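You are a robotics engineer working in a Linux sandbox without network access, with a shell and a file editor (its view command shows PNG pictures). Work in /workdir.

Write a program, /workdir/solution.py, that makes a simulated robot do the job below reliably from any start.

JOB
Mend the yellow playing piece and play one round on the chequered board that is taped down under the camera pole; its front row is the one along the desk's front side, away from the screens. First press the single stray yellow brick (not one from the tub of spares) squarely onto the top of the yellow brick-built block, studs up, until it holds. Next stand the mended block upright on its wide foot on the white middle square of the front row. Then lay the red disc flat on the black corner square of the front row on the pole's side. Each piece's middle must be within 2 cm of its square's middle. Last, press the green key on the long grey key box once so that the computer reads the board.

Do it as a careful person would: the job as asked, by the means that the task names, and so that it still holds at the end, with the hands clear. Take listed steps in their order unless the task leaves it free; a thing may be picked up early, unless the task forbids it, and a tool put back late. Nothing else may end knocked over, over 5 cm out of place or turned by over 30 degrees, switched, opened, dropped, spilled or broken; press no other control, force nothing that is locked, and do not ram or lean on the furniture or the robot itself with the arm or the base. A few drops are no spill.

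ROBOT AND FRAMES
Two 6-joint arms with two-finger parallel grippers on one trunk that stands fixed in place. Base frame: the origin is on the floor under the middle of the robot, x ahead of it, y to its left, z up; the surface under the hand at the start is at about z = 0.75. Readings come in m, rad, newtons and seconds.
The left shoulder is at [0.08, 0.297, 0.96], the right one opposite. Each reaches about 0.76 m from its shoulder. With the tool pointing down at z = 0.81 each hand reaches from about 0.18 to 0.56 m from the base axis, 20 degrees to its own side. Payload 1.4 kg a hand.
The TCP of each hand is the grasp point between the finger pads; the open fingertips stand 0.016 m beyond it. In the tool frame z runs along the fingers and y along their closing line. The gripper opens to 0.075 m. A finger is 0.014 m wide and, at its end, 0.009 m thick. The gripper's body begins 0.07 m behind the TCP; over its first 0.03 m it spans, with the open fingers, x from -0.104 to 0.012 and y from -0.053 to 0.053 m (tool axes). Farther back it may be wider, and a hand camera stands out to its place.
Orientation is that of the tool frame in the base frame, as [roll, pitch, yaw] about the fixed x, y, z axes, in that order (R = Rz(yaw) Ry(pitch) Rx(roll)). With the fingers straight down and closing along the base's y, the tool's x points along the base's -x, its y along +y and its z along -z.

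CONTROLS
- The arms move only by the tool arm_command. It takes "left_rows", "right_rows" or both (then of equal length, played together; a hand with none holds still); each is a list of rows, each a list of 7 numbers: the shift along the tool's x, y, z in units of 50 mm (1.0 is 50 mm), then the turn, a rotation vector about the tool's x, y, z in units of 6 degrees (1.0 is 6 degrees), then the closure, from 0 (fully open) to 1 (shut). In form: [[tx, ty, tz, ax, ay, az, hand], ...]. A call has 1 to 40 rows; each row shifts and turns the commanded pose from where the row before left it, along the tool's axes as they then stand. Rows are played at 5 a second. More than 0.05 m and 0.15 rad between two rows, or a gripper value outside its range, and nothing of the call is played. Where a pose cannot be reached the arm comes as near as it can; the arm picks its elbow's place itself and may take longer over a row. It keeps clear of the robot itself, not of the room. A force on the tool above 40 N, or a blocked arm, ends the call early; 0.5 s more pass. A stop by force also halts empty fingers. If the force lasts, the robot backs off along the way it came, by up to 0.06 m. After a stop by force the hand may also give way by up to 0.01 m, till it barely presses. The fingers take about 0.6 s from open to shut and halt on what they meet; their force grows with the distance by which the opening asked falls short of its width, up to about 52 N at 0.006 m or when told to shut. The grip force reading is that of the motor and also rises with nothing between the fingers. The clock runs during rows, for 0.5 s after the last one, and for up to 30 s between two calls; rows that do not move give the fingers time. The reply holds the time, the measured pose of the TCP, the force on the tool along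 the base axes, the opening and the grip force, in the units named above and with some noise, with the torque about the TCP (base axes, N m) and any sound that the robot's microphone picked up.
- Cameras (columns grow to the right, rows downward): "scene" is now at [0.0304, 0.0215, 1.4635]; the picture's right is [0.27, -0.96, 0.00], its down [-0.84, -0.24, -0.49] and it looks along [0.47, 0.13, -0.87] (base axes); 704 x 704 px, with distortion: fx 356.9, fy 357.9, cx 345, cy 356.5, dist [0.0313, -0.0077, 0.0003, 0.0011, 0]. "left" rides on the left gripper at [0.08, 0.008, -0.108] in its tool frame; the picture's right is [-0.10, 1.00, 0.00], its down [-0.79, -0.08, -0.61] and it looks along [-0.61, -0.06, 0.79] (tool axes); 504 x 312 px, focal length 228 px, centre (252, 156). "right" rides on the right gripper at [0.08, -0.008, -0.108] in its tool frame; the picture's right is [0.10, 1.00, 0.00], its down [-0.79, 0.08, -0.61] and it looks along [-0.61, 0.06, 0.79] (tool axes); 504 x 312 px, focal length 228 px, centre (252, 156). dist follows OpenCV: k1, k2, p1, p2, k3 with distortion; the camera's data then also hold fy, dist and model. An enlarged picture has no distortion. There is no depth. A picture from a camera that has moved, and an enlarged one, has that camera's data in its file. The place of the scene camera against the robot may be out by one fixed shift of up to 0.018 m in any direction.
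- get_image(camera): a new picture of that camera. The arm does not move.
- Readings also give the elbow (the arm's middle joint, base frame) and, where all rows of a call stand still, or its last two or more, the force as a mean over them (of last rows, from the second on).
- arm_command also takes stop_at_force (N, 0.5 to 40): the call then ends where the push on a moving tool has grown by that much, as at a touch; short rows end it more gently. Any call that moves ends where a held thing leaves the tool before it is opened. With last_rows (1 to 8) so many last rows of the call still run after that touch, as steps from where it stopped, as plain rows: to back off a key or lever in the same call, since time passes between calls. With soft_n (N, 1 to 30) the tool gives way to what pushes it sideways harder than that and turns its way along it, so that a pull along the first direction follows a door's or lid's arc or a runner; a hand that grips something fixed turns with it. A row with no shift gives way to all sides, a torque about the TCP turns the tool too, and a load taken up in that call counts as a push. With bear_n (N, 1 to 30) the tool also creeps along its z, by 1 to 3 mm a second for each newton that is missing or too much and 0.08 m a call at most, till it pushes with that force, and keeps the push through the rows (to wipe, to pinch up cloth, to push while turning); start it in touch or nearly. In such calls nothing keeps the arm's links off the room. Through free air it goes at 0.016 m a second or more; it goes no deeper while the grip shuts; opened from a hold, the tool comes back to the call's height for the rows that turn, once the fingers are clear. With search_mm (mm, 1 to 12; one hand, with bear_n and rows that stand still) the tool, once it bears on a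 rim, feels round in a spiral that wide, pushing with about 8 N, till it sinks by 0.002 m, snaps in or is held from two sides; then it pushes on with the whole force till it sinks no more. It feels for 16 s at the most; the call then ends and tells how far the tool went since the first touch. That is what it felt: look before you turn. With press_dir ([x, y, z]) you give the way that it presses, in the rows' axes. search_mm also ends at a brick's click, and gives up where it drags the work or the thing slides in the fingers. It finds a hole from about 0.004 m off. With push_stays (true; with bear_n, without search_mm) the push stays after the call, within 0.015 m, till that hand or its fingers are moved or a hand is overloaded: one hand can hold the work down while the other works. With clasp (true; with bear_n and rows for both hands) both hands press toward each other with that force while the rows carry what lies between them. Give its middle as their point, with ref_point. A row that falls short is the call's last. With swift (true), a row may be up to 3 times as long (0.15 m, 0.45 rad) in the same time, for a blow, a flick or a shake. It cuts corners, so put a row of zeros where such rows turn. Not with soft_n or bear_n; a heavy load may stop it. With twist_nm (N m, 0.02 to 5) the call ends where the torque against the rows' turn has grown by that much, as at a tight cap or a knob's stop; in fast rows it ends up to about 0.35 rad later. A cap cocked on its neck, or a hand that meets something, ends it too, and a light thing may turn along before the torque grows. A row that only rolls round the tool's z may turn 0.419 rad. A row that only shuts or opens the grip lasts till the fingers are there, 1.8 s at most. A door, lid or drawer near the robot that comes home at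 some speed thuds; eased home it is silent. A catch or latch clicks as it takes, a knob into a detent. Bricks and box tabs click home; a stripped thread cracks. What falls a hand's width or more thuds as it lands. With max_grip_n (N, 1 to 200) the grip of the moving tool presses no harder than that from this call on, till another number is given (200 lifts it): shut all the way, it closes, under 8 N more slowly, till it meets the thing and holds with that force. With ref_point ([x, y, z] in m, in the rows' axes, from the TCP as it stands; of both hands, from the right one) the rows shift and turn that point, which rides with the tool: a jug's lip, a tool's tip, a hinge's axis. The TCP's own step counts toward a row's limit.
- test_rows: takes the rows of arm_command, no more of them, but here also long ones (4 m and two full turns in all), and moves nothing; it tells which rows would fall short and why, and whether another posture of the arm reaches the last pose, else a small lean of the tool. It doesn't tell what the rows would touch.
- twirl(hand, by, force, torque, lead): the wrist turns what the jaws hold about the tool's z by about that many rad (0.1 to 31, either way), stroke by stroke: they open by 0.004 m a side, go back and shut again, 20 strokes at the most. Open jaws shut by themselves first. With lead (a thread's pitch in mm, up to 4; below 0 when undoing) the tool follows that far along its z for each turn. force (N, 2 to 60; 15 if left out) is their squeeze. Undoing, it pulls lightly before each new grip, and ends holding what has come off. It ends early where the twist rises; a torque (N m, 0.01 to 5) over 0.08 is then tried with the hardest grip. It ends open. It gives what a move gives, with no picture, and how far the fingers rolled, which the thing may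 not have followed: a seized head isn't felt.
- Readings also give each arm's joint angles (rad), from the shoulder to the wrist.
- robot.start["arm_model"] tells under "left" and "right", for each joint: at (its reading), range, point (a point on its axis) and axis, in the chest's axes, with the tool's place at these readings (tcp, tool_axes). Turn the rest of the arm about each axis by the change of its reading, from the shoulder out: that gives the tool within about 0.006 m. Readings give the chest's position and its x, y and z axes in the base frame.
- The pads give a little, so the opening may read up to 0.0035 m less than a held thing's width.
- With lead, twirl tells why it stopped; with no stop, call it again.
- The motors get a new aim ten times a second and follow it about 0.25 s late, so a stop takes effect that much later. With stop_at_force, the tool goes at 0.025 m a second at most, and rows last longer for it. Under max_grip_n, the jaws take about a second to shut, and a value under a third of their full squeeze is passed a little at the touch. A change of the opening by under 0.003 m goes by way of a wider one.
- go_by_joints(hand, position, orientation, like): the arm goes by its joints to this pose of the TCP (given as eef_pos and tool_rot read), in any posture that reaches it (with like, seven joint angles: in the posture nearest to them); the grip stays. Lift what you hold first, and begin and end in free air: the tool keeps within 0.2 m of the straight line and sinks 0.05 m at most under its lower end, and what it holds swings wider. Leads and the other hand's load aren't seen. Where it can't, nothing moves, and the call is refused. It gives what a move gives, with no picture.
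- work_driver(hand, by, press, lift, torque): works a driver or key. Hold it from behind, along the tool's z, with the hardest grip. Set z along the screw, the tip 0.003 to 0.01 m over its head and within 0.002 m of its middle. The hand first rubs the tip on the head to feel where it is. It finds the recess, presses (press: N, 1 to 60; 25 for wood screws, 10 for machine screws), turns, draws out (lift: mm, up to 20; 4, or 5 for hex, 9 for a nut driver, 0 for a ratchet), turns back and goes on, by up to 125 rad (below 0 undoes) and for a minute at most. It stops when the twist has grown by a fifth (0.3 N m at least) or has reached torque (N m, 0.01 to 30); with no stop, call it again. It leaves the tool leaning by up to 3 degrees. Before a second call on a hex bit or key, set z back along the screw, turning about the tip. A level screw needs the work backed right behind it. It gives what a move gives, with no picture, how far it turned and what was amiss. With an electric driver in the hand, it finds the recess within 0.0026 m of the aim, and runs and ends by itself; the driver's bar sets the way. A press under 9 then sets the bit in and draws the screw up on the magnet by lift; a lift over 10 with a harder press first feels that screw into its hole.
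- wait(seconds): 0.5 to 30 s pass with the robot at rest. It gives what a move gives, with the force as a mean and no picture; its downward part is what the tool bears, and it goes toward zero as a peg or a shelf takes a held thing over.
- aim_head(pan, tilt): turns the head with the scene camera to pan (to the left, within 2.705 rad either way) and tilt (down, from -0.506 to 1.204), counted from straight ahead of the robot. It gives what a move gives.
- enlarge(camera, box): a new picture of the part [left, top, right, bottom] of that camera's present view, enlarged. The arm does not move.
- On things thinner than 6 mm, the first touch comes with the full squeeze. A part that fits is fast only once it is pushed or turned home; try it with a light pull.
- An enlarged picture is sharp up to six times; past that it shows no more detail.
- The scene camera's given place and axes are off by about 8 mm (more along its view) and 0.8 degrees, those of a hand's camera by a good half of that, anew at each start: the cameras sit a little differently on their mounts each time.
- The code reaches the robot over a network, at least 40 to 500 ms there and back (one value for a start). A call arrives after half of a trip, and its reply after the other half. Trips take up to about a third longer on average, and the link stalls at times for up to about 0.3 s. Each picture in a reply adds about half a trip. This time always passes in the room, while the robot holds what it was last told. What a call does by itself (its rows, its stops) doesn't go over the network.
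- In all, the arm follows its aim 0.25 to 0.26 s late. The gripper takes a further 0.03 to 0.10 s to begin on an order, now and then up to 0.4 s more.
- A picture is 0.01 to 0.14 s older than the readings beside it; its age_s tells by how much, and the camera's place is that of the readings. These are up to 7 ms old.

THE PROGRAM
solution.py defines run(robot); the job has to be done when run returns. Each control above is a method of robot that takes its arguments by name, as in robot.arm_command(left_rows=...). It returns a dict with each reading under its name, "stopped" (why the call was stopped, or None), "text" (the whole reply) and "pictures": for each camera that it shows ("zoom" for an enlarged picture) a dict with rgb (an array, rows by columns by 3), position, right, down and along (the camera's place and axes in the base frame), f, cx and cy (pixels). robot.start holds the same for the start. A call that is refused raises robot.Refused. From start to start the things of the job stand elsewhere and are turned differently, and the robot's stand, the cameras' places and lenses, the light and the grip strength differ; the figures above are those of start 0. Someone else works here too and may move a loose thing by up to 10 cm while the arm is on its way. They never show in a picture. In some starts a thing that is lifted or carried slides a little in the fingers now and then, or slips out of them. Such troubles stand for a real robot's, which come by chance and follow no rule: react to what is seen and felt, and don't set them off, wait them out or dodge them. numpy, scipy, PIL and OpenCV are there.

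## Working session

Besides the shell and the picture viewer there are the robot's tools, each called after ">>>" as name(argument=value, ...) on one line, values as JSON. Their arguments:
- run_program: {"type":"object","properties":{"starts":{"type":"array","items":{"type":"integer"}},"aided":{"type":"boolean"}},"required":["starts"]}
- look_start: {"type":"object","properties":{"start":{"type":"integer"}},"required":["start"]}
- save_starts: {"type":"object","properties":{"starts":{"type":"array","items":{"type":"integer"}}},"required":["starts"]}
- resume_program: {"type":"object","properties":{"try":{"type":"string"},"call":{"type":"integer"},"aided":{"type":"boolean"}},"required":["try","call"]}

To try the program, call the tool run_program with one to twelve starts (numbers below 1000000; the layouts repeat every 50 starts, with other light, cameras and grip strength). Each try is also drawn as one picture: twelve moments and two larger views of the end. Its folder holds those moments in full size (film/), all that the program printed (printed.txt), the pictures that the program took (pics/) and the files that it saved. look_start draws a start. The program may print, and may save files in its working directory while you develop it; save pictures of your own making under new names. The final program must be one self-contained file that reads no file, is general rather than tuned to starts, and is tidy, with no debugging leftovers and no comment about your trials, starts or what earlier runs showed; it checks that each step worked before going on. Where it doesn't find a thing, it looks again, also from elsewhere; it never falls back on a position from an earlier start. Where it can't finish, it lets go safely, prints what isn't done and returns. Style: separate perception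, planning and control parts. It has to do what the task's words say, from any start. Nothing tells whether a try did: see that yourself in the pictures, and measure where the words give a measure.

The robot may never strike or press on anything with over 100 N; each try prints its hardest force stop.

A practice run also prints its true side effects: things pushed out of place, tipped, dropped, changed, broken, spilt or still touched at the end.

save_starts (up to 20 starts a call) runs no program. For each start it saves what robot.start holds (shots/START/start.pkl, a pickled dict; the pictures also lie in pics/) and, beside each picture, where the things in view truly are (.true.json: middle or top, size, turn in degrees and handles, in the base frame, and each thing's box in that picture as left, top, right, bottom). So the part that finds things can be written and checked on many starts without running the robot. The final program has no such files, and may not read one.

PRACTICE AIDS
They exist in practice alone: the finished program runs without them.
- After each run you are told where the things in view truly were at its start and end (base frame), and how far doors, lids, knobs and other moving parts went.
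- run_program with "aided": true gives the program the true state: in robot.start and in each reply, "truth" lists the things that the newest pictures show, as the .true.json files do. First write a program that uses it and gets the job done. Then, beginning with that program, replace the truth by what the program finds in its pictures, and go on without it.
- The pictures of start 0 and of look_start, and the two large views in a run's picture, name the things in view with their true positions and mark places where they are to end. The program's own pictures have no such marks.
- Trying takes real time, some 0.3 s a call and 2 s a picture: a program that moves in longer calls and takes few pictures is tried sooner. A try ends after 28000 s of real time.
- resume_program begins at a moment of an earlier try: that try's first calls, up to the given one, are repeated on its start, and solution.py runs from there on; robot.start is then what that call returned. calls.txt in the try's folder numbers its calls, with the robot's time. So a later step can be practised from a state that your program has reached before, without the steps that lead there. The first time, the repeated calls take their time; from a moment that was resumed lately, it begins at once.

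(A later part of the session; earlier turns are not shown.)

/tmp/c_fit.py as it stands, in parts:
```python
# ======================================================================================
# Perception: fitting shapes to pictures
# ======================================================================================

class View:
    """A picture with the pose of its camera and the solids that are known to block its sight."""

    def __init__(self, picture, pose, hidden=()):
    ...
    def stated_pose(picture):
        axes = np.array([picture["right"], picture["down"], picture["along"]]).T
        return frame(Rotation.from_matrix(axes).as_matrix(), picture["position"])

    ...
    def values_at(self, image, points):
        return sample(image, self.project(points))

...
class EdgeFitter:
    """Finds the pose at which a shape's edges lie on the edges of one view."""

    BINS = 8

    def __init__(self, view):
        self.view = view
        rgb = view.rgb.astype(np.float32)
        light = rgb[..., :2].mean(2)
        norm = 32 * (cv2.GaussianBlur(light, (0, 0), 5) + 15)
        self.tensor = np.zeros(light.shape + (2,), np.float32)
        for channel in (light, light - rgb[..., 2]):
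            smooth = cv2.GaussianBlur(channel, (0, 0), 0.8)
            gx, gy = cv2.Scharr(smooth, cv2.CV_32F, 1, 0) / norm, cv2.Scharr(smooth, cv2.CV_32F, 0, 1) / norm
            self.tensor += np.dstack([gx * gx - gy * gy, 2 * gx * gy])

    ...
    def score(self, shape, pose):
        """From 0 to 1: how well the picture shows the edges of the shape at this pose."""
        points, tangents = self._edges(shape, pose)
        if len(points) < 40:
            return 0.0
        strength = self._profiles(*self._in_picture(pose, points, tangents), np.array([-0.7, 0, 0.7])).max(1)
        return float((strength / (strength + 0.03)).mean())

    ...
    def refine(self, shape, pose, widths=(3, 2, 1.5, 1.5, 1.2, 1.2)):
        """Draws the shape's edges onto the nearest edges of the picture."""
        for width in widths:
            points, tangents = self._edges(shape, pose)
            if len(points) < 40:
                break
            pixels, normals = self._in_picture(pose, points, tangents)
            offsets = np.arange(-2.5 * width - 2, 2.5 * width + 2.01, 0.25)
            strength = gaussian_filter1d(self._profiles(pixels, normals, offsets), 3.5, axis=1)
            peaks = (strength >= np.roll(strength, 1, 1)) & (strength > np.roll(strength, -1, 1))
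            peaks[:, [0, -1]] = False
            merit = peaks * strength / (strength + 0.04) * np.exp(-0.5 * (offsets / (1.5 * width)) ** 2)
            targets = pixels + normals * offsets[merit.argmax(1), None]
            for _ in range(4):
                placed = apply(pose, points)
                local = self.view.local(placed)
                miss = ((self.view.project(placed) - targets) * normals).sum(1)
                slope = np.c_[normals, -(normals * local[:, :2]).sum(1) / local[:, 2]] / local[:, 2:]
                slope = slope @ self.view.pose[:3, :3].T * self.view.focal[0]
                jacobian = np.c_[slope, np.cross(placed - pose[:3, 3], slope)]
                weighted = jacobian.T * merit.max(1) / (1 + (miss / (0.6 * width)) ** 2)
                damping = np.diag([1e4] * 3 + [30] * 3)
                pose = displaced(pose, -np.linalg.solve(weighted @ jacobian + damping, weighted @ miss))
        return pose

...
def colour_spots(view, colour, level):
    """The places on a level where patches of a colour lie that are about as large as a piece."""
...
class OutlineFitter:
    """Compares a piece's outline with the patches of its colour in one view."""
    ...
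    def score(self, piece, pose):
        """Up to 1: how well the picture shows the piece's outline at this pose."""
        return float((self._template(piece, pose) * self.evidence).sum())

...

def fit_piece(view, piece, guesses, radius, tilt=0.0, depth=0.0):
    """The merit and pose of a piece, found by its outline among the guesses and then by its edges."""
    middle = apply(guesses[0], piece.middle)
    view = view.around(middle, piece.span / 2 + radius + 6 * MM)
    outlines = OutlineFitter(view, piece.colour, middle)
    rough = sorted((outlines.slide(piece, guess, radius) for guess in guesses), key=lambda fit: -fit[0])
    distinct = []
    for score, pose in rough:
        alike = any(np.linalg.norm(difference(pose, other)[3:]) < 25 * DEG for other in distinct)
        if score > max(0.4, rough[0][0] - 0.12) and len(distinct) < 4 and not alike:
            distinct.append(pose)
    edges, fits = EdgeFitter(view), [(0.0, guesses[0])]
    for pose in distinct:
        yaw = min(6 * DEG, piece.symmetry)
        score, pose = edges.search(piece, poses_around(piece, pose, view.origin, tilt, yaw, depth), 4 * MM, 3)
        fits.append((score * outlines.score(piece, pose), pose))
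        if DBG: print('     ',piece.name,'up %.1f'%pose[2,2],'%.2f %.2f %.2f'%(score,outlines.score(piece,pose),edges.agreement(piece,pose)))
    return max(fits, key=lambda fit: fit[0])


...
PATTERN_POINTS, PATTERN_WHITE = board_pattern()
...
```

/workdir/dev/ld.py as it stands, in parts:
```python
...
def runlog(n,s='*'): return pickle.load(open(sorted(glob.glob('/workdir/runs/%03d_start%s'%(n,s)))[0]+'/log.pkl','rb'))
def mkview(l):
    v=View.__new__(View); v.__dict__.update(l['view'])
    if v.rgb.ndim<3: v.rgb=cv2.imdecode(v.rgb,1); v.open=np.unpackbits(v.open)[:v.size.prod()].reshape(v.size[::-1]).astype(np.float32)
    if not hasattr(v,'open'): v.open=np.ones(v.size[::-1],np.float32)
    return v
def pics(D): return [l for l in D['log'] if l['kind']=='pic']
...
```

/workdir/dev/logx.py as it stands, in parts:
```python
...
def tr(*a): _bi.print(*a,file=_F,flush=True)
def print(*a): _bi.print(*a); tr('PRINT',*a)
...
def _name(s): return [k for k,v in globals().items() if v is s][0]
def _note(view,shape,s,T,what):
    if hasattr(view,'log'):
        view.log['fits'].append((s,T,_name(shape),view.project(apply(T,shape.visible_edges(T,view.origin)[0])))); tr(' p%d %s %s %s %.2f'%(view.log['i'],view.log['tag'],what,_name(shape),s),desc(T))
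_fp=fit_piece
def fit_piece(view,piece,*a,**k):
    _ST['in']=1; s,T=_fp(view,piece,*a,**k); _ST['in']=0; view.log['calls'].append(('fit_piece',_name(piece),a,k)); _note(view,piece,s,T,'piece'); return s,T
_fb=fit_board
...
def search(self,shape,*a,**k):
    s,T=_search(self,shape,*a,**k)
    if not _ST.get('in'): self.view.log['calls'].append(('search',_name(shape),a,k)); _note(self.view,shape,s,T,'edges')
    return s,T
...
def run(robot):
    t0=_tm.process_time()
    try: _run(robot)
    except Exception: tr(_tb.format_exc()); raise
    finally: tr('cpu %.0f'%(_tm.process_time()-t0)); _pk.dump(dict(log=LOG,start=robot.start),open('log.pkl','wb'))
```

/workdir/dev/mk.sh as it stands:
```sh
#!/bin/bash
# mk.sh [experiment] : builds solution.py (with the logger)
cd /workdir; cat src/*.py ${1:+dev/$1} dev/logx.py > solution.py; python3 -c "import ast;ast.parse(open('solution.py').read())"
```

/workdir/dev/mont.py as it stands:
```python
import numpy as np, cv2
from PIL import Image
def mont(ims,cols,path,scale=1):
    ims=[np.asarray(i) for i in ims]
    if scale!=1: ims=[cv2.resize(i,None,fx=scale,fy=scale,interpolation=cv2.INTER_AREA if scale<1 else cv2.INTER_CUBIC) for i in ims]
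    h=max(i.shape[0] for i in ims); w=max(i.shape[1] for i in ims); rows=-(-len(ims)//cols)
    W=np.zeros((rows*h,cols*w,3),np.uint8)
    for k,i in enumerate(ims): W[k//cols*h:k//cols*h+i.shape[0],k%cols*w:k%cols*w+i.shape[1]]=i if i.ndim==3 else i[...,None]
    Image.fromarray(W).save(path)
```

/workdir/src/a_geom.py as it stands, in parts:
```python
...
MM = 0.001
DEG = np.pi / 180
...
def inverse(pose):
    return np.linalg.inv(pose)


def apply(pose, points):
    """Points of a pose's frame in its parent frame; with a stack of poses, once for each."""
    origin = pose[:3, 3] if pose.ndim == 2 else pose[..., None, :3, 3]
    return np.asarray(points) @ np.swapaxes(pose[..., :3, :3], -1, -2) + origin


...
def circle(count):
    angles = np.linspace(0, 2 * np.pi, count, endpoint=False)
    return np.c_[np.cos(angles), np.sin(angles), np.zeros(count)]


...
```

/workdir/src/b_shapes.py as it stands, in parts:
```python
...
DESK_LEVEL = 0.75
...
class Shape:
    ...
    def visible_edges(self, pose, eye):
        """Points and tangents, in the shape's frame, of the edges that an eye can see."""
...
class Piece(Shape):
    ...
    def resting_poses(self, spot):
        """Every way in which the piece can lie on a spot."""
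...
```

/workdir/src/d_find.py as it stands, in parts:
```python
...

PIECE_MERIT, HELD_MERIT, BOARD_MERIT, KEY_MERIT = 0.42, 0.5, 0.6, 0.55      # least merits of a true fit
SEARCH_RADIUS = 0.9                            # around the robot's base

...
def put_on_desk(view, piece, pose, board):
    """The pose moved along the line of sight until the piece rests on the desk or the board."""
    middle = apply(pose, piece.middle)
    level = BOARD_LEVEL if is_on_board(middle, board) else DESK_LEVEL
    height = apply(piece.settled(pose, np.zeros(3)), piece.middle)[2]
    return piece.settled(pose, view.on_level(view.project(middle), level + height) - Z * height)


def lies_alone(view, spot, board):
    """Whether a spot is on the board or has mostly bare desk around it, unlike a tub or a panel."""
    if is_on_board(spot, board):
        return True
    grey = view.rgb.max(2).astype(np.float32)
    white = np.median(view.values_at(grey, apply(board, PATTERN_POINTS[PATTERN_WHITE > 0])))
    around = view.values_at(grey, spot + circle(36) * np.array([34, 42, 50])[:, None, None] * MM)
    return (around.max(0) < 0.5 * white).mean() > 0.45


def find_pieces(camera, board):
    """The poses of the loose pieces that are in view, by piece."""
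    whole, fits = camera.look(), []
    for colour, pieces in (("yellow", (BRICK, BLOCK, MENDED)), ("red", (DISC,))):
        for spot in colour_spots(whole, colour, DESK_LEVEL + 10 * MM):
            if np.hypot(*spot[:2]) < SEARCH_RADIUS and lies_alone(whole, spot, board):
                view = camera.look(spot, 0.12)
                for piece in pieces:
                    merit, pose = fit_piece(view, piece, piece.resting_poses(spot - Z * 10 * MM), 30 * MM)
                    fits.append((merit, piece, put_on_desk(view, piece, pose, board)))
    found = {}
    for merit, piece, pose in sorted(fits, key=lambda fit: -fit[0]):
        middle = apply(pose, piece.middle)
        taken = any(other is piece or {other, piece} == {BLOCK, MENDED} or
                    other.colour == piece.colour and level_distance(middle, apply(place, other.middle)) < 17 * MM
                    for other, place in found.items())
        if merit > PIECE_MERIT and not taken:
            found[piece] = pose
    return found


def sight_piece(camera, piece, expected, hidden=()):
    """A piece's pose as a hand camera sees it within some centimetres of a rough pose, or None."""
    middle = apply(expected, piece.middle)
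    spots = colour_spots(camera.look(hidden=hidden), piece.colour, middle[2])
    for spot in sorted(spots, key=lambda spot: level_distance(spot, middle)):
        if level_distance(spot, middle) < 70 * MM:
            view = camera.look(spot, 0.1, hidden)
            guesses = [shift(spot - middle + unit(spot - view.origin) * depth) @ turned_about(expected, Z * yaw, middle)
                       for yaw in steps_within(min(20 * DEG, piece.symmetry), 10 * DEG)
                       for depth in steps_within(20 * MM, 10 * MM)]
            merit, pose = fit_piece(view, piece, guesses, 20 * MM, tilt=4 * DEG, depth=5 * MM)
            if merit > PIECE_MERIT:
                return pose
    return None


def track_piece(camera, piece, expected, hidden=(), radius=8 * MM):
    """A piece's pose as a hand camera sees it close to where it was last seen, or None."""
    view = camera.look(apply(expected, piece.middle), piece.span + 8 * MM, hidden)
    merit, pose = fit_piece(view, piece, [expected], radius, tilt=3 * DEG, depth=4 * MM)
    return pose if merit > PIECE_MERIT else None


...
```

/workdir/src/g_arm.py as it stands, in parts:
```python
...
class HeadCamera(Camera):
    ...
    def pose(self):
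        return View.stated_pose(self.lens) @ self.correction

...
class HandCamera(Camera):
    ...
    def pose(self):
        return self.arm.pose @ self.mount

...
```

```bash
cd /workdir; python3 - <<'E'
s=open('src/c_fit.py').read()
s=s.replace('''def fit_piece(view, piece, guesses, radius, tilt=0.0, depth=0.0):
    """The merit and pose of a piece, found by its outline among the guesses and then by its edges."""
''','''def fit_piece(view, piece, guesses, radius, tilt=0.0, depth=0.0):
    """Finds a piece by its outline among the guesses and then by its edges.

    Returns the pose, or None, and the evidence for it, which grows with the length of edge that fits.
    """
''')
s=s.replace('''    edges, fits = EdgeFitter(view), [(0.0, guesses[0])]
''','''    edges, fits = EdgeFitter(view), [(None, 0.0)]
''').replace('''        fits.append((score * outlines.score(piece, pose), pose))
    return max(fits, key=lambda fit: fit[0])
''','''        outline, length = outlines.score(piece, pose), len(piece.visible_edges(pose, view.origin)[0])
        if score * outline > PIECE_MERIT:
            fits.append((pose, (score - 0.4) * length * outline ** 2))
    return max(fits, key=lambda fit: fit[1])
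''')
s=s.replace('''# Perception: fitting shapes to pictures
# ======================================================================================
''','''# Perception: fitting shapes to pictures
# ======================================================================================

PIECE_MERIT, HELD_MERIT, BOARD_MERIT, KEY_MERIT = 0.45, 0.5, 0.6, 0.62      # a true fit scores more than this

''')
open('src/c_fit.py','w').write(s)
s=open('src/d_find.py').read()
s=s.replace("PIECE_MERIT, HELD_MERIT, BOARD_MERIT, KEY_MERIT = 0.42, 0.5, 0.6, 0.55      # least merits of a true fit\n","")
s=s.replace('''                    merit, pose = fit_piece(view, piece, piece.resting_poses(spot - Z * 10 * MM), 30 * MM)
                    fits.append((merit, piece, put_on_desk(view, piece, pose, board)))
''','''                    pose, evidence = fit_piece(view, piece, piece.resting_poses(spot - Z * 10 * MM), 30 * MM)
                    if pose is not None:
                        fits.append((evidence, piece, put_on_desk(view, piece, pose, board)))
''').replace("for merit, piece, pose in sorted","for _, piece, pose in sorted").replace("if merit > PIECE_MERIT and not taken:","if not taken:")
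s=s.replace('''            merit, pose = fit_piece(view, piece, guesses, 20 * MM, tilt=4 * DEG, depth=5 * MM)
            if merit > PIECE_MERIT:''','''            pose, _ = fit_piece(view, piece, guesses, 20 * MM, tilt=4 * DEG, depth=5 * MM)
            if pose is not None:''').replace('''    merit, pose = fit_piece(view, piece, [expected], radius, tilt=3 * DEG, depth=4 * MM)
    return pose if merit > PIECE_MERIT else None
''','''    return fit_piece(view, piece, [expected], radius, tilt=3 * DEG, depth=4 * MM)[0]
''')
a=s.index("    grey = view.rgb.max(2).astype(np.float32)"); b=s.index("def find_pieces")
s=s[:a]+'''    grey = view.rgb.min(2).astype(np.float32)
    black, white = np.percentile(view.values_at(grey, apply(board, PATTERN_POINTS)), [30, 85])
    around = view.values_at(grey, spot + circle(36) * np.arange(8, 76, 2)[:, None, None] * MM)
    return (around.max(0) < black + 0.3 * (white - black)).mean() > 0.36


'''+s[b:]
s=s.replace("has mostly bare desk around it, unlike a tub or a panel","has bare desk around it, not the wall of a tub or a panel")
open('src/d_find.py','w').write(s)
s=open('dev/logx.py').read()
s=s.replace('''    _ST['in']=1; s,T=_fp(view,piece,*a,**k); _ST['in']=0; view.log['calls'].append(('fit_piece',_name(piece),a,k)); _note(view,piece,s,T,'piece'); return s,T''',
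'''    _ST['in']=[]; T,e=_fp(view,piece,*a,**k); c=_ST.pop('in'); view.log['calls'].append(('fit_piece',_name(piece),a,k))
    if T is None: tr(' p%d %s %s NONE'%(view.log['i'],view.log['tag'],_name(piece)),['%.2f'%x for x,_ in c])
    else: _note(view,piece,[x for x,t in c if t is T][0],T,'e%.0f o%.2f up%.1f'%(e,OutlineFitter(view,piece.colour,T[:3,3]).score(piece,T),T[2,2]))
    return T,e''').replace("    if not _ST.get('in'): self","    if 'in' in _ST: _ST['in'].append((s,T))\n    else: self")
open('dev/logx.py','w').write(s)
E
cat > dev/t9.py <<'E'
exec(open('dev/ld.py').read())
for s in (0,11,23,27,30,38):
    P=pics(runlog(15,s)); W=[mkview(l) for l in P if l['tag']=='find_pieces'][0]; b=[l for l in P if l['fits']][0]['fits'][0][1]
    b=View.stated_pose(dict(right=W.pose[:3,0],down=W.pose[:3,1],along=W.pose[:3,2],position=W.origin))@inverse(mkview(P[1]).pose)@b
    grey=W.rgb.min(2).astype(np.float32); black,white=np.percentile(W.values_at(grey,apply(b,PATTERN_POINTS)),[30,85])
    print(s,[(c[0],(sp[:2]*100).round().astype(int).tolist(),round(float((W.values_at(grey,sp+circle(36)*np.arange(8,76,2)[:,None,None]*MM).max(0)<black+.3*(white-black)).mean()),2)) for c in('yellow','red') for sp in colour_spots(W,c,0.76) if np.hypot(*sp[:2])<1.0])
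    for l in P:
        if l['tag']=='find_pieces' and l['fits'] and l['fits'][0][2]=='BRICK' and l['at'][0][1]>-0.3:
            v=mkview(l); r=[(n,fit_piece(v,globals()[n],*a,**k)) for _,n,a,k in l['calls']]; print('   ',[(n,round(e),round(T[2,2],1)) for n,(T,e) in r if T is not None])
E
python3 dev/t9.py | sed 's/np.float64//g'
```

```text
0 [('y', [72, -32], 0.44), ('y', [72, -38], 0.28), ('y', [52, -19], 0.0), ('y', [30, 11], 1.0), ('y', [28, 23], 1.0), ('r', [78, -52], 0.64), ('r', [57, 40], 0.69), ('r', [52, 51], 0.75), ('r', [52, 44], 0.5), ('r', [26, 3], 1.0)]
    [('BLOCK', 264, (1.0)), ('MENDED', 164, (1.0))]
    [('BRICK', 132, (1.0))]
11 [('y', [55, 20], 1.0), ('y', [47, -49], 0.44), ('y', [43, 13], 1.0), ('y', [43, -25], 0.0), ('y', [43, -54], 0.69), ('r', [30, 10], 0.72)]
    [('BRICK', 112, (1.0))]
    [('BLOCK', 239, (1.0)), ('MENDED', 106, (1.0))]
23 [('y', [88, -37], 0.22), ('y', [87, -44], 0.08), ('y', [67, -24], 0.0), ('y', [43, 18], 1.0), ('y', [34, 13], 0.97), ('r', [35, -14], 1.0)]
    [('BRICK', 112, (1.0))]
    [('BLOCK', 230, (1.0))]
27 [('y', [70, -33], 0.44), ('y', [70, -39], 0.19), ('y', [50, -20], 0.0), ('y', [23, 20], 1.0), ('r', [76, -54], 0.69), ('r', [55, 39], 0.81), ('r', [25, -3], 1.0)]
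    [('BRICK', 122, (1.0)), ('BLOCK', 242, (1.0)), ('MENDED', 122, (1.0))]
30 [('y', [77, -38], 0.31), ('y', [77, -44], 0.06), ('y', [57, -25], 0.0), ('y', [32, 16], 1.0), ('y', [25, 1], 1.0), ('r', [62, 34], 0.78), ('r', [42, -6], 0.89)]
    [('BRICK', 125, (1.0))]
    [('BLOCK', 243, (1.0)), ('MENDED', 277, (1.0))]
38 [('y', [82, -49], 0.06), ('y', [62, -30], 0.0), ('y', [37, 12], 1.0), ('y', [24, -2], 0.81), ('r', [65, 29], 0.75), ('r', [31, -27], 1.0)]
    [('BRICK', 112, (1.0))]
    [('BLOCK', 226, (1.0)), ('MENDED', 91, (-1.0))]
```

```bash
cd /workdir; python3 - <<'E'
s=open('src/c_fit.py').read()
s=s.replace('''    """Finds the pose at which a shape's edges lie on the edges of one view."""''','''    """Finds the pose at which a shape's edges lie on the edges of one view, tilting it only if allowed."""''')
s=s.replace('''    def __init__(self, view):
        self.view = view
        rgb =''','''    def __init__(self, view, may_tilt=True):
        self.view = view
        self.damping = np.diag([1e4] * 3 + [30 if may_tilt else 1e12] * 2 + [30])
        rgb =''').replace('''                damping = np.diag([1e4] * 3 + [30] * 3)
''','').replace("jacobian + damping,","jacobian + self.damping,").replace("edges, fits = EdgeFitter(view), [","edges, fits = EdgeFitter(view, may_tilt=tilt > 0), [")
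open('src/c_fit.py','w').write(s)
s=open('dev/t9.py').read()
s=s.replace("round(float((W.values_at(grey,sp+circle(36)*np.arange(8,76,2)[:,None,None]*MM).max(0)<black+.3*(white-black)).mean()),2))","*[int(100*(W.values_at(grey,sp+circle(36)*np.arange(8,76,2)[:,None,None]*MM).max(0)<black+th*(white-black)).mean()) for th in(.08,.14,.2)])")
open('dev/t9.py','w').write(s)
E
python3 dev/t9.py | sed 's/np.float64//g'
```

```text
0 [('y', [72, -32], 8, 16, 41), ('y', [72, -38], 0, 0, 13), ('y', [52, -19], 0, 0, 0), ('y', [30, 11], 97, 100, 100), ('y', [28, 23], 94, 100, 100), ('r', [78, -52], 30, 63, 63), ('r', [57, 40], 19, 41, 61), ('r', [52, 51], 0, 22, 69), ('r', [52, 44], 0, 25, 50), ('r', [26, 3], 86, 94, 100)]
    [('BLOCK', 262, (1.0)), ('MENDED', 151, (1.0))]
    [('BRICK', 134, (1.0))]
11 [('y', [55, 20], 50, 69, 91), ('y', [47, -49], 0, 8, 19), ('y', [43, 13], 38, 83, 97), ('y', [43, -25], 0, 0, 0), ('y', [43, -54], 0, 2, 19), ('r', [30, 10], 41, 72, 72)]
    [('BRICK', 109, (1.0))]
    [('BLOCK', 233, (1.0)), ('MENDED', 78, (-1.0))]
23 [('y', [88, -37], 5, 5, 8), ('y', [87, -44], 0, 0, 0), ('y', [67, -24], 0, 0, 0), ('y', [43, 18], 83, 100, 100), ('y', [34, 13], 69, 83, 88), ('r', [35, -14], 86, 100, 100)]
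    [('BRICK', 119, (1.0))]
    [('BLOCK', 228, (1.0))]
27 [('y', [70, -33], 0, 8, 11), ('y', [70, -39], 0, 0, 2), ('y', [50, -20], 0, 0, 0), ('y', [23, 20], 58, 80, 86), ('r', [76, -54], 16, 61, 63), ('r', [55, 39], 25, 58, 72), ('r', [25, -3], 100, 100, 100)]
    [('BRICK', 124, (1.0)), ('BLOCK', 244, (1.0)), ('MENDED', 76, (-1.0))]
30 [('y', [77, -38], 5, 8, 8), ('y', [77, -44], 0, 0, 0), ('y', [57, -25], 0, 0, 0), ('y', [32, 16], 83, 88, 94), ('y', [25, 1], 86, 86, 100), ('r', [62, 34], 41, 55, 61), ('r', [42, -6], 50, 83, 86)]
    [('BRICK', 125, (1.0))]
    [('BLOCK', 240, (1.0)), ('MENDED', 169, (1.0))]
38 [('y', [82, -49], 0, 0, 0), ('y', [62, -30], 0, 0, 0), ('y', [37, 12], 86, 94, 100), ('y', [24, -2], 58, 58, 75), ('r', [65, 29], 38, 66, 69), ('r', [31, -27], 100, 100, 100)]
    [('BRICK', 114, (1.0))]
    [('BLOCK', 221, (1.0)), ('MENDED', 68, (-1.0))]
```

```bash
cd /workdir; python3 - <<'E'
s=open('src/d_find.py').read()
s=s.replace("black + 0.3 * (white - black)).mean() > 0.36","black + 0.15 * (white - black)).mean() > 1 / 3")
s=s.replace('''                    if pose is not None:
                        fits.append((evidence''','''                    if pose is not None and abs(apply(pose, piece.corners)[:, 2].min() - DESK_LEVEL) < 35 * MM:
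                        fits.append((evidence''')
open('src/d_find.py','w').write(s)
E
dev/mk.sh; cat > dev/tr.sh <<'E'
#!/bin/bash
# tr.sh run[:start] [grep -v pattern]
r=${1%%:*}; s=${1#*:}; [ "$s" = "$1" ] && s='*'
for d in /workdir/runs/$(printf %03d $r)_start$s; do echo "== $d"; grep -Ev "${2:-^  m}" $d/trace.txt | sed 's/  */ /g; s/\[ /[/g' | cut -c1-${3:-170}; done
E
chmod +x dev/tr.sh
```

```text
(no output)
```

>>> run_program(starts=[0])

```text
start 0: the program ran to its end; ended at 798 s after 423 calls; force stops 0; side effects: none; picture: runs/016_start0/film.png
truly, at the start (base frame, m): middle brick middle [0.296, 0.117, 0.774], turned 129.0 degrees; block middle [0.302, 0.122, 0.755], turned 129.0 degrees; front centre square top [0.479, 0.163, 0.753], turned -90.0 degrees; disc middle [0.254, 0.031, 0.753], turned -83.0 degrees; front right square top [0.479, 0.105, 0.753], turned -90.0 degrees; read key middle [0.499, -0.144, 0.782], slid to -0.0 (shut 0.0, open 0.002); top brick middle [0.27, 0.23, 0.755], turned -90.0 degrees; lower brick middle [0.296, 0.117, 0.764], turned 129.0 degrees; foot brick middle [0.29, 0.112, 0.755], turned 129.0 degrees; hint key middle [0.499, -0.178, 0.781], slid to -0.0 (shut 0.0, open 0.002); new key middle [0.499, -0.212, 0.781], slid to -0.0 (shut 0.0, open 0.002); key box middle [0.495, -0.22, 0.765], turned -90.0 degrees; save key middle [0.499, -0.246, 0.781], slid to -0.0 (shut 0.0, open 0.002); level dial middle [0.497, -0.29, 0.788], turned to 0.0 degrees (shut 0.0, open 70.0); white wire middle [0.5, 0.5, 0.754]; camera shutter middle [0.523, 0.141, 1.225], slid to 0.022 (shut 0.0, open 0.022)
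truly, at the end (base frame, m): middle brick middle [0.475, 0.168, 0.777], turned 166.0 degrees; front centre square top [0.479, 0.163, 0.753], turned -90.0 degrees; disc middle [0.254, 0.031, 0.753], turned -83.0 degrees; front right square top [0.479, 0.105, 0.753], turned -90.0 degrees; read key middle [0.499, -0.144, 0.782], slid to -0.0 (shut 0.0, open 0.002); camera shutter middle [0.523, 0.141, 1.225], slid to 0.022 (shut 0.0, open 0.022); top brick middle [0.475, 0.168, 0.787], turned -14.0 degrees; lower brick middle [0.475, 0.168, 0.768], turned 166.0 degrees; foot brick middle [0.473, 0.16, 0.758], turned 166.0 degrees; level dial middle [0.497, -0.29, 0.788], turned to 0.0 degrees (shut 0.0, open 70.0); save key middle [0.499, -0.246, 0.781], slid to -0.0 (shut 0.0, open 0.002); new key middle [0.499, -0.212, 0.781], slid to -0.0 (shut 0.0, open 0.002); piece tray middle [0.525, -0.435, 0.761], turned -90.0 degrees; key box middle [0.495, -0.22, 0.765], turned -90.0 degrees; hint key middle [0.499, -0.178, 0.781], slid to -0.0 (shut 0.0, open 0.002); kitchen scale middle [0.52, -0.62, 0.759], turned -90.0 degrees
truly, parts that move: read key slides from 0 (shut) to 2 (open) mm: -0 at the start, -0 to -0 on the way, -0 at the end; hint key slides from 0 (shut) to 2 (open) mm: -0 at the start, -0 to -0 on the way, -0 at the end; new key slides from 0 (shut) to 2 (open) mm: -0 at the start, -0 to -0 on the way, -0 at the end; save key slides from 0 (shut) to 2 (open) mm: -0 at the start, -0 to -0 on the way, -0 at the end; level dial turns from 0 (shut) to 70 (open) degrees: 0 at the start, 0 to 0 on the way, 0 at the end; camera shutter slides from 0 (shut) to 22 (open) mm: 22 at the start, 22 to 22 on the way, 22 at the end
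Could not press the brick onto the block: the brick does not hold
t306 press<press_brick_on snap 
Could not lay the disc on its square: the fingers missed the disc
Could not lay the disc on its square: the disc is not where it was
Could not lay the disc on its square: the disc is not where it was
Could not lay the disc on its square: the disc is not where it was
Could not lay the disc on its square: the disc is not where it was
Could not lay the disc on its square: the disc is not where it was
Could not lay the disc on its square: the disc is not where it was
Could not lay the disc on its square: the disc is not where it was
Could not lay the disc on its square: the disc is not where it was
Could not lay the disc on its square: the disc is not where it was
Could not lay the disc on its square: the disc is not where it was
Could not lay the disc on its square: the disc is not where it was
Could not lay the disc on its square: the disc is not where it was
Not done: lay the disc on its square; press the green key
```

```bash
cd /workdir; grep -n "" runs/016_start0/trace.txt | sed 's/  */ /g; s/\[ /[/g' | cut -c1-140 | awk -F: '$1>=12 && $1<=110' | cut -d: -f2-
```

```text
 p7 find_pieces e252 o0.93 up1.0 BLOCK 0.71 [305. 115. 745.5 -0. -0. 128.7]
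 p7 find_pieces e154 o0.80 up1.0 MENDED 0.63 [306.7 115.6 731.6 -0. -0. 128.8]
 p8 find_pieces e125 o0.91 up1.0 BRICK 0.71 [281.2 229.5 740.7 0. 0. 90. ]
 p8 find_pieces BLOCK NONE ['0.34', '0.26', '0.28', '0.28']
 p8 find_pieces MENDED NONE ['0.31', '0.26', '0.34', '0.28']
 p9 find_pieces DISC NONE []
 p10 find_pieces DISC NONE []
 p11 find_pieces e72 o0.97 up1.0 DISC 0.90 [259.2 28.6 756.5 -0. -0. 0.2]
find_pieces block [303.3 114.3 750. -0. -0. 128.7]; brick [278. 226.6 750. -0. 0. 90. ]; disc [261.2 28.9 750. -0. 0. 0.2]
plan_transfer left m1.19 w32 lean0 goal [303.3 114.3 778.8 -0. -0. 128.7]
 m23 l travel<pick_up t34 [279.5 226.5 833.5] lag [-1.5 0.1 -3. ] F1.5 op45.7 
 p13 sight_piece e130 o0.93 up1.0 BRICK 0.77 [272.7 220. 747.7 -2.1 0.1 90.9]
 m26 l pick_up<start_transfer t35 [272.6 221.6 829.2] lag [0.2 -0.9 -1. ] F0.1 op45.7 
 m27 l run_in<pick_up t37 [275.8 220.5 783.9] lag [-2.8 -0.1 -2.9] F2.3 op45.7 
 m28 l run_in<pick_up t39 [271.4 221.1 782.1] lag [-1.4 0.1 -3. ] F1.7 op45.7 
 p14 track_piece e129 o0.92 up1.0 BRICK 0.78 [271.1 221.9 747.7 -2.1 -3.1 90.7]
 m30 l rise<pick_up t41 [272.1 220.8 767.7] lag [-2.1 0.4 -2.3] F2.2 op45.7 
 p15 track_piece e120 o0.91 up1.0 BRICK 0.75 [270.7 222.5 747.7 -1.7 -3.6 91.1]
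 m32 l rise<pick_up t43 [272. 220.8 767.7] lag [-2. 0.4 -2.3] F1.9 op45.7 
 m33 l set_opening<pick_up t44 [271.1 221.2 767.2] lag [-1.1 -0. -1.8] F2.6 op30.6 
 m34 l rise<pick_up t46 [267.3 222.1 796.7] lag [2.7 -0.9 3.7] F-2.9 op30.6 
 p16 gauge_hold edges BRICK 0.79 [265.2 221.5 777.3 -1.5 -2.2 89.5]
gauge_hold [-1.7 0. -19.5 0. -3.5 90. ]
 m36 l travel<carry_over t50 [313.4 124.2 824.4] lag [-0.1 -1.9 -1.3] F0.4 op30.6 
 p17 gauge_hold edges BRICK 0.82 [311.3 122.4 804.7 -1.6 0.9 126.9]
gauge_hold [-1.6 0.1 -19.9 -0. -1.6 90. ]
 p19 sight_piece e200 o0.94 up1.0 BLOCK 0.71 [296.1 105.1 750.5 -2.8 -1.2 129.9]
 m40 l mend<work t53 [296. 112. 816.3] lag [0.4 -2.2 2.6] F-1.9 op30.6 
 p20 track_piece e233 o0.95 up1.0 BLOCK 0.76 [296.2 104.3 751.7 -2.7 -1.7 129.8]
 m42 l run_in<seat_brick t54 [298.4 105.2 809.6] lag [-1.6 0.7 -2.7] F1.1 op30.6 
 m43 l run_in<seat_brick t56 [295.2 108.7 804.3] lag [-0.4 0.1 -2.8] F1.4 op30.6 
 m44 l run_in<seat_brick t59 [297.6 107.3 805.1] lag [-1.7 0.9 -3.7] F2.0 op30.6 
 m45 l run_in<seat_brick t61 [295.8 107.9 804. ] lag [-1.1 1.1 -3.5] F1.9 op30.6 
 p21 gauge_hold edges BRICK 0.75 [295. 105.7 784. -2.3 -3.4 128.2]
gauge_hold [-1.3 -0. -20.1 -0. -3.3 90. ]
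 p22 track_piece e227 o0.95 up1.0 BLOCK 0.76 [295.6 104.7 750.9 -2.7 -1.4 130. ]
 m48 l rise<seat_brick t64 [296.3 108.2 799.2] lag [-1.6 0.8 -7. ] F5.2 op30.6 
 p23 track_piece e225 o0.95 up1.0 BLOCK 0.76 [296. 104.2 750.5 -2.3 -2.1 129.8]
 m50 l press<press_brick_on t66 [296.1 108.3 797.1] lag [-3.5 4.4 -9.4] F6.7 op30.6 
 m51 l press<press_brick_on t67 [295.8 108.4 796.6] lag [-5.1 8. -13.3] F8.2 op30.6 
 m52 l press<press_brick_on t69 [295.5 108.4 796. ] lag [-6.8 11.7 -17.1] F10.3 op30.6 
 m53 l press<press_brick_on t70 [295.5 108.7 795.5] lag [-8.7 15. -21. ] F13.3 op30.6 
 m54 l press_brick_on<mend t72 [295.2 107.1 797.4] lag [-0.5 1.9 -5.2] F3.8 op30.6 
 m55 l press_brick_on<mend t74 [292.5 108.1 812.2] lag [2.7 -1. 3.2] F-2.2 op30.6 
 p24 gauge_hold edges BRICK 0.77 [291.3 105.9 791.8 -3.3 -0.9 128.5]
gauge_hold [-1.2 -0. -20.5 -0. -1.6 90. ]
 p25 track_piece e236 o0.95 up1.0 BLOCK 0.76 [295.5 103.1 751.4 -2.6 -1.6 129.6]
 m58 l run_in<seat_brick t76 [299.8 105.6 811.1] lag [-1.7 0.1 -3.3] F2.0 op30.6 
 m59 l run_in<seat_brick t78 [295.3 106.6 804.9] lag [-1.6 0.1 -3.6] F1.8 op30.6 
 p26 gauge_hold edges BRICK 0.76 [294.6 104.5 784.7 -2.4 -3.4 127.8]
gauge_hold [-1.3 -0. -20.3 -0. -2.8 90. ]
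 p27 track_piece e223 o0.96 up1.0 BLOCK 0.75 [295. 103.3 750.9 -2.6 -1.6 129.6]
 m62 l rise<seat_brick t80 [295.8 105.8 799.1] lag [-2.1 0.9 -6.9] F4.9 op30.6 
 p28 track_piece e246 o0.96 up1.0 BLOCK 0.79 [294.7 102.3 750.4 -2.3 -1.7 129.3]
 m64 l rise<seat_brick t82 [294.1 106.8 800.2] lag [-0.4 -0.1 2. ] F-1.4 op30.6 
 m65 l run_in<seat_brick t83 [291. 108.6 801.3] lag [3.4 -2.8 4.1] F-2.3 op30.6 
 m66 l run_in<seat_brick t85 [300.1 102.6 811.2] lag [-1.9 0.4 -3.8] F1.6 op30.6 
 m67 l run_in<seat_brick t88 [294.2 106. 802.5] lag [-1.3 0.3 -3. ] F2.3 op30.6 
 m68 l run_in<seat_brick t90 [295.5 105.9 803.5] lag [-2.1 0.2 -3.2] F2.0 op30.6 
 p29 gauge_hold edges BRICK 0.73 [294.2 103.5 783.5 -2.9 -2. 128.3]
 p29 gauge_hold edges BRICK 0.73 [294.2 103.5 783.5 -2.9 -2. 128.3]
gauge_hold [-1.4 -0. -20.1 -0. -2.8 90. ]
 p30 track_piece e224 o0.95 up1.0 BLOCK 0.76 [290.3 103. 750.6 -2.7 -1.6 129.9]
 m71 l run_in<seat_brick t92 [289.1 108.2 800. ] lag [-0.5 -0.9 0.2] F-0.1 op30.6 
 m72 l run_in<seat_brick t94 [291.5 106.2 806.6] lag [-1.4 0. -3.1] F2.0 op30.6 
 m73 l run_in<seat_brick t96 [289.8 107.7 802.3] lag [-0.6 -0.6 -2. ] F2.1 op30.6 
 m74 l run_in<seat_brick t98 [291.8 106.8 804.1] lag [-1.7 -0.3 -2.8] F1.8 op30.5 
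 p31 gauge_hold edges BRICK 0.75 [290.5 104.1 784.3 -3.7 -2.1 128.7]
gauge_hold [-1.4 -0. -20. -0. -2.9 90. ]
 p32 track_piece e234 o0.95 up1.0 BLOCK 0.77 [288.4 103.8 751. -2.6 -1.5 130.1]
 m77 l run_in<seat_brick t100 [290. 107.5 802.7] lag [-2.8 -0. -1.9] F0.5 op30.5 
 m78 l run_in<seat_brick t102 [287.7 108. 804.5] lag [-1.5 -0.2 -2.7] F1.9 op30.5 
 m79 l run_in<seat_brick t105 [289. 107.6 803.7] lag [-1.6 -0. -2.8] F2.2 op30.5 
 p33 gauge_hold edges BRICK 0.73 [287.5 105. 784.1 -3.1 -1.9 128.6]
 p33 gauge_hold edges BRICK 0.73 [287.5 105. 784.1 -3.1 -1.9 128.6]
gauge_hold [-1.7 0. -19.7 -0. -2.8 90. ]
 p34 track_piece e236 o0.95 up1.0 BLOCK 0.77 [288.2 103.1 751.1 -2.6 -1.6 129.9]
 m82 l rise<seat_brick t108 [289.1 107.4 799.1] lag [-1.7 0.2 -6.5] F5.2 op30.5 
 p35 track_piece e225 o0.94 up1.0 BLOCK 0.76 [288.2 103.5 750.6 -2.2 -1.9 130. ]
 m84 l press<press_brick_on t110 [289. 107.3 797. ] lag [-3.4 4. -8.8] F6.5 op30.5 
 m85 l press<press_brick_on t111 [288.9 107.2 796.3] lag [-5.1 7.9 -12.5] F9.2 op30.5 
 m86 l press<press_brick_on t113 [288.8 107.5 796. ] lag [-6.7 11.3 -16.6] F10.7 op30.5 
 m87 l press<press_brick_on t114 [288.5 107.2 795.5] lag [-8.2 15.3 -20.5] F13.9 op30.5 
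 m88 l press<press_brick_on t115 [288.3 107.2 795.2] lag [-8.8 17.2 -22.4] F15.5 op30.5 
 m89 l press_brick_on<mend t117 [288.1 105.9 797.5] lag [-0.7 1.7 -4.9] F4.1 op30.5 
 m90 l press_brick_on<mend t119 [285.1 107.7 811.4] lag [3. -1.8 4.1] F-2.8 op30.5 
 p36 gauge_hold edges BRICK 0.74 [283.6 105.3 790.9 -3.9 -0. 129. ]
 p36 gauge_hold edges BRICK 0.74 [283.6 105.3 790.9 -3.9 -0. 129. ]
gauge_hold [-1.2 -0. -20.6 -0. -1.7 90. ]
 p37 track_piece e236 o0.95 up1.0 BLOCK 0.76 [287.5 102.4 751.6 -2.7 -1.5 130. ]
 m93 l run_in<seat_brick t121 [289. 105.6 807.5] lag [1.5 -1.3 1.5] F-0.4 op30.5 
 m94 l run_in<seat_brick t123 [290.8 104.7 809.6] lag [-1.9 0.1 -3.2] F2.4 op30.5 
 m95 l run_in<seat_brick t126 [287.2 106.3 804.6] lag [-1.6 -0.1 -2.8] F1.9 op30.5 
 p38 gauge_hold edges BRICK 0.73 [286. 104.1 784.8 -1.4 -2.5 129.1]
 p38 gauge_hold edges BRICK 0.73 [286. 104.1 784.8 -1.4 -2.5 129.1]
gauge_hold [-1.5 0.1 -19.9 0. -3.3 90. ]
 p39 track_piece e233 o0.96 up1.0 BLOCK 0.76 [287.2 102.2 751.4 -3. -1. 130.1]
 m98 l rise<seat_brick t128 [287.9 105.7 799.4] lag [-2.3 0.5 -6.3] F4.7 op30.5 
 p40 track_piece e229 o0.95 up1.0 BLOCK 0.76 [286.9 102.2 750.7 -2.3 -2. 130.3]
```

```bash
cd /workdir; wc -l src/*.py; cat dev/mk.sh dev/tr.sh; cat src/g_arm.py
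```

```text
  105 src/a_geom.py
  161 src/b_shapes.py
  337 src/c_fit.py
  158 src/d_find.py
   74 src/e_chain.py
  135 src/f_plan.py
  201 src/g_arm.py
  294 src/h_job.py
 1465 total
#!/bin/bash
# mk.sh [experiment] : builds solution.py (with the logger)
cd /workdir; cat src/*.py ${1:+dev/$1} dev/logx.py > solution.py; python3 -c "import ast;ast.parse(open('solution.py').read())"
#!/bin/bash
# tr.sh run[:start] [grep -v pattern]
r=${1%%:*}; s=${1#*:}; [ "$s" = "$1" ] && s='*'
for d in /workdir/runs/$(printf %03d $r)_start$s; do echo "== $d"; grep -Ev "${2:-^  m}" $d/trace.txt | sed 's/  */ /g; s/\[ /[/g' | cut -c1-${3:-170}; done


# ======================================================================================
# Control
# ======================================================================================

FULL_OPENING = 75 * MM
ROW_SHIFT, ROW_TURN = 50 * MM, 6 * DEG


class Setback(Exception):
    """A step went wrong; after a fresh look it can be tried again."""


def required(value, complaint):
    if value is None:
        raise Setback(complaint)
    return value


class Link:
    """The robot together with its latest readings."""

    def __init__(self, robot):
        self.robot = robot
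        self.readings = robot.start

    def act(self, control, **arguments):
        self.readings = getattr(self.robot, control)(**arguments)
        return self.readings

    def picture(self, camera, box=None):
        if box is None:
            return self.robot.get_image(camera=camera)["pictures"][camera]
        return self.robot.enlarge(camera=camera, box=[float(edge) for edge in box])["pictures"]["zoom"]


class Camera:
    """A camera whose `pose` and `hidden` solids the subclass supplies."""

    def __init__(self, link, name):
        self.link, self.name = link, name
        self.lens = link.robot.start["pictures"][name]

    def look(self, point=None, span=None, hidden=()):
        """The whole view or, if asked, an enlarged one of so much around a point."""
        box = None
        if point is not None:
            whole = View(self.lens, self.pose)
            half = np.clip(span * whole.scale_at(point) / whole.size[1], 1 / 6, 1) * whole.size / 2
            middle = np.clip(whole.project(point) + 0.5, half, whole.size - half)
            box = np.clip([middle - half, middle + half], 0, whole.size).ravel()
        return View(self.link.picture(self.name, box), self.pose, [*self.hidden, *hidden])


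class HeadCamera(Camera):
    """The scene camera on the robot's head."""

    hidden = ()

    def __init__(self, link):
        super().__init__(link, "scene")
        self.correction = np.eye(4)

    @property
    def pose(self):
        return View.stated_pose(self.lens) @ self.correction

    def aim(self, pan, tilt):
        self.link.act("aim_head", pan=pan, tilt=tilt)
        self.lens = self.link.picture(self.name)

    def calibrate(self, board):
        """Corrects the camera's pose so that a board it has seen lies level and at its known height."""
        seen_from = self.pose
        fix = turned_about(np.eye(4), np.cross(board[:3, 2], Z), seen_from[:3, 3])
        fix = shift(seen_from[:3, 2] * (BOARD_LEVEL - (fix @ board)[2, 3]) / seen_from[2, 2]) @ fix
        self.correction = self.correction @ inverse(seen_from) @ fix @ seen_from
        return fix @ board


class HandCamera(Camera):
    """The camera on a gripper, its mount calibrated against the fingers."""

    def __init__(self, arm):
        super().__init__(arm.link, arm.side)
        self.arm = arm
        self.mount = calibrate_mount(self.lens, arm.pose, arm.opening)

    @property
    def pose(self):
        return self.arm.pose @ self.mount

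    @property
    def hidden(self):
        return gripper_solids(self.arm.pose, self.arm.opening)


class Arm:
    """One arm with its gripper and hand camera."""

    def __init__(self, link, side):
        self.link, self.side = link, side
        self.chain = Chain(link.robot.start, side)
        self.command, self.closure = self.pose, 0.0
        self.camera = HandCamera(self)
        self.free_lag, self.free_force = 0.0, 0.0

    def _reading(self, name):
        return np.array(self.link.readings[f"{self.side}_{name}"], float)

    @property
    def pose(self):
        return frame(Rotation.from_euler("xyz", self._reading("tool_rot")).as_matrix(), self._reading("eef_pos"))

    @property
    def opening(self):
        return float(self._reading("opening"))

    @property
    def jacobian(self):
        return self.chain.forward(self._reading("joint angles")[MOVING_JOINTS])[1]

    @property
    def lag(self):
        """How far the tool stands above its command."""
        return self.pose[2, 3] - self.command[2, 3]

    @property
    def force(self):
        """The upward force on the tool, with the joints' friction in it."""
        averaged = f"{self.side}_mean force" in self.link.readings
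        return self._reading("mean force" if averaged else "wrist_force")[2]

    def follow(self, poses, opening=None, **options):
        """Plays one row to each pose."""
        if opening is not None:
            self.closure = float(np.clip(1 - opening / FULL_OPENING, 0, 1))
        for first in range(0, len(poses), 40):
            rows = []
            for pose in poses[first:first + 40]:
                step = inverse(self.command) @ pose
                rows.append([*(step[:3, 3] / ROW_SHIFT), *(rotvec(step[:3, :3]) / ROW_TURN), self.closure])
                self.command = pose
            reply = self.link.act("arm_command", **{f"{self.side}_rows": np.array(rows).tolist()}, **options)
            if reply["stopped"]:
                self.command = self.pose
                raise Setback(reply["stopped"])

    def move(self, *goals, step=25 * MM, **options):
        """Goes in straight lines from goal to goal and comes to rest."""
        poses = [self.command]
        for goal in goals:
            poses += straight_way(poses[-1], goal, step)
        self.follow(poses[1:] + poses[-1:] * 2, **options)

    def travel(self, goal, obstacles, load=np.zeros((0, 3)), **options):
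        """Goes to a goal, keeping the gripper and the corners of its load clear of the obstacles."""
        points = np.r_[gripper_points(self.opening), load]
        self.move(*plan_route(self.chain, self.command, goal, points, obstacles), step=35 * MM, **options)

    def rise(self, height, step=15 * MM):
        self.move(shift(Z * height) @ self.command, step=step)

    def set_opening(self, opening, **options):
        self.follow([self.command] * 2, opening=opening, **options)

    def run_in(self, goal, tolerance=2 * MM, tries=2):
        """Comes to rest on a goal, every joint arriving from the same side as in a move straight down.
        The joints' friction then leaves a steady lag, which the command makes up for."""
        self.move(displaced(goal, difference(self.command, self.pose)), step=15 * MM)
        rates = np.linalg.solve(self.jacobian, np.r_[-Z, 0, 0, 0])
        sides = np.where(abs(rates) > 0.3, np.sign(rates), 1)
        retreat = -self.jacobian @ (rates * 6 * MM + sides * [0.012, 0.02, 0.02, 0.016, 0.014, 0.016])
        retreat[2] = max(retreat[2], 6 * MM)
        for _ in range(tries):
            aim = displaced(goal, difference(self.command, self.pose))
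            self.move(*(displaced(aim, retreat * share) for share in (1, 1, 0.6, 0.3, 0.1, 0)))
            miss = difference(goal, self.pose)
            if np.linalg.norm(miss[:3]) < tolerance and np.linalg.norm(miss[3:]) < 10 * tolerance:
                break
        self.free_lag, self.free_force = self.lag, self.force

    def touch_down(self, gap, limit=16 * MM):
        """After a run-in, sinks by the gap and then by small steps until something holds the tool up."""
        self.rise(-gap, step=3 * MM)
        for _ in np.arange(0, limit, 2 * MM):
            if self.lag - self.free_lag > 2.5 * MM:
                return
            self.rise(-2 * MM)
        raise Setback("the hand met nothing on its way down")

    def press(self, force):
        """Pushes straight down with a force, by stretching the joints' springs no other way."""
        for _ in range(int(force)):
            missing = force - (self.force - self.free_force)
            if missing < 0.6:
                return
            jacobian = self.jacobian
            torques = jacobian.T @ np.r_[-Z * min(missing, 2.7), 0, 0, 0]
            self.move(displaced(self.command, jacobian @ (torques / JOINT_STIFFNESS)), step=3 * MM)
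```

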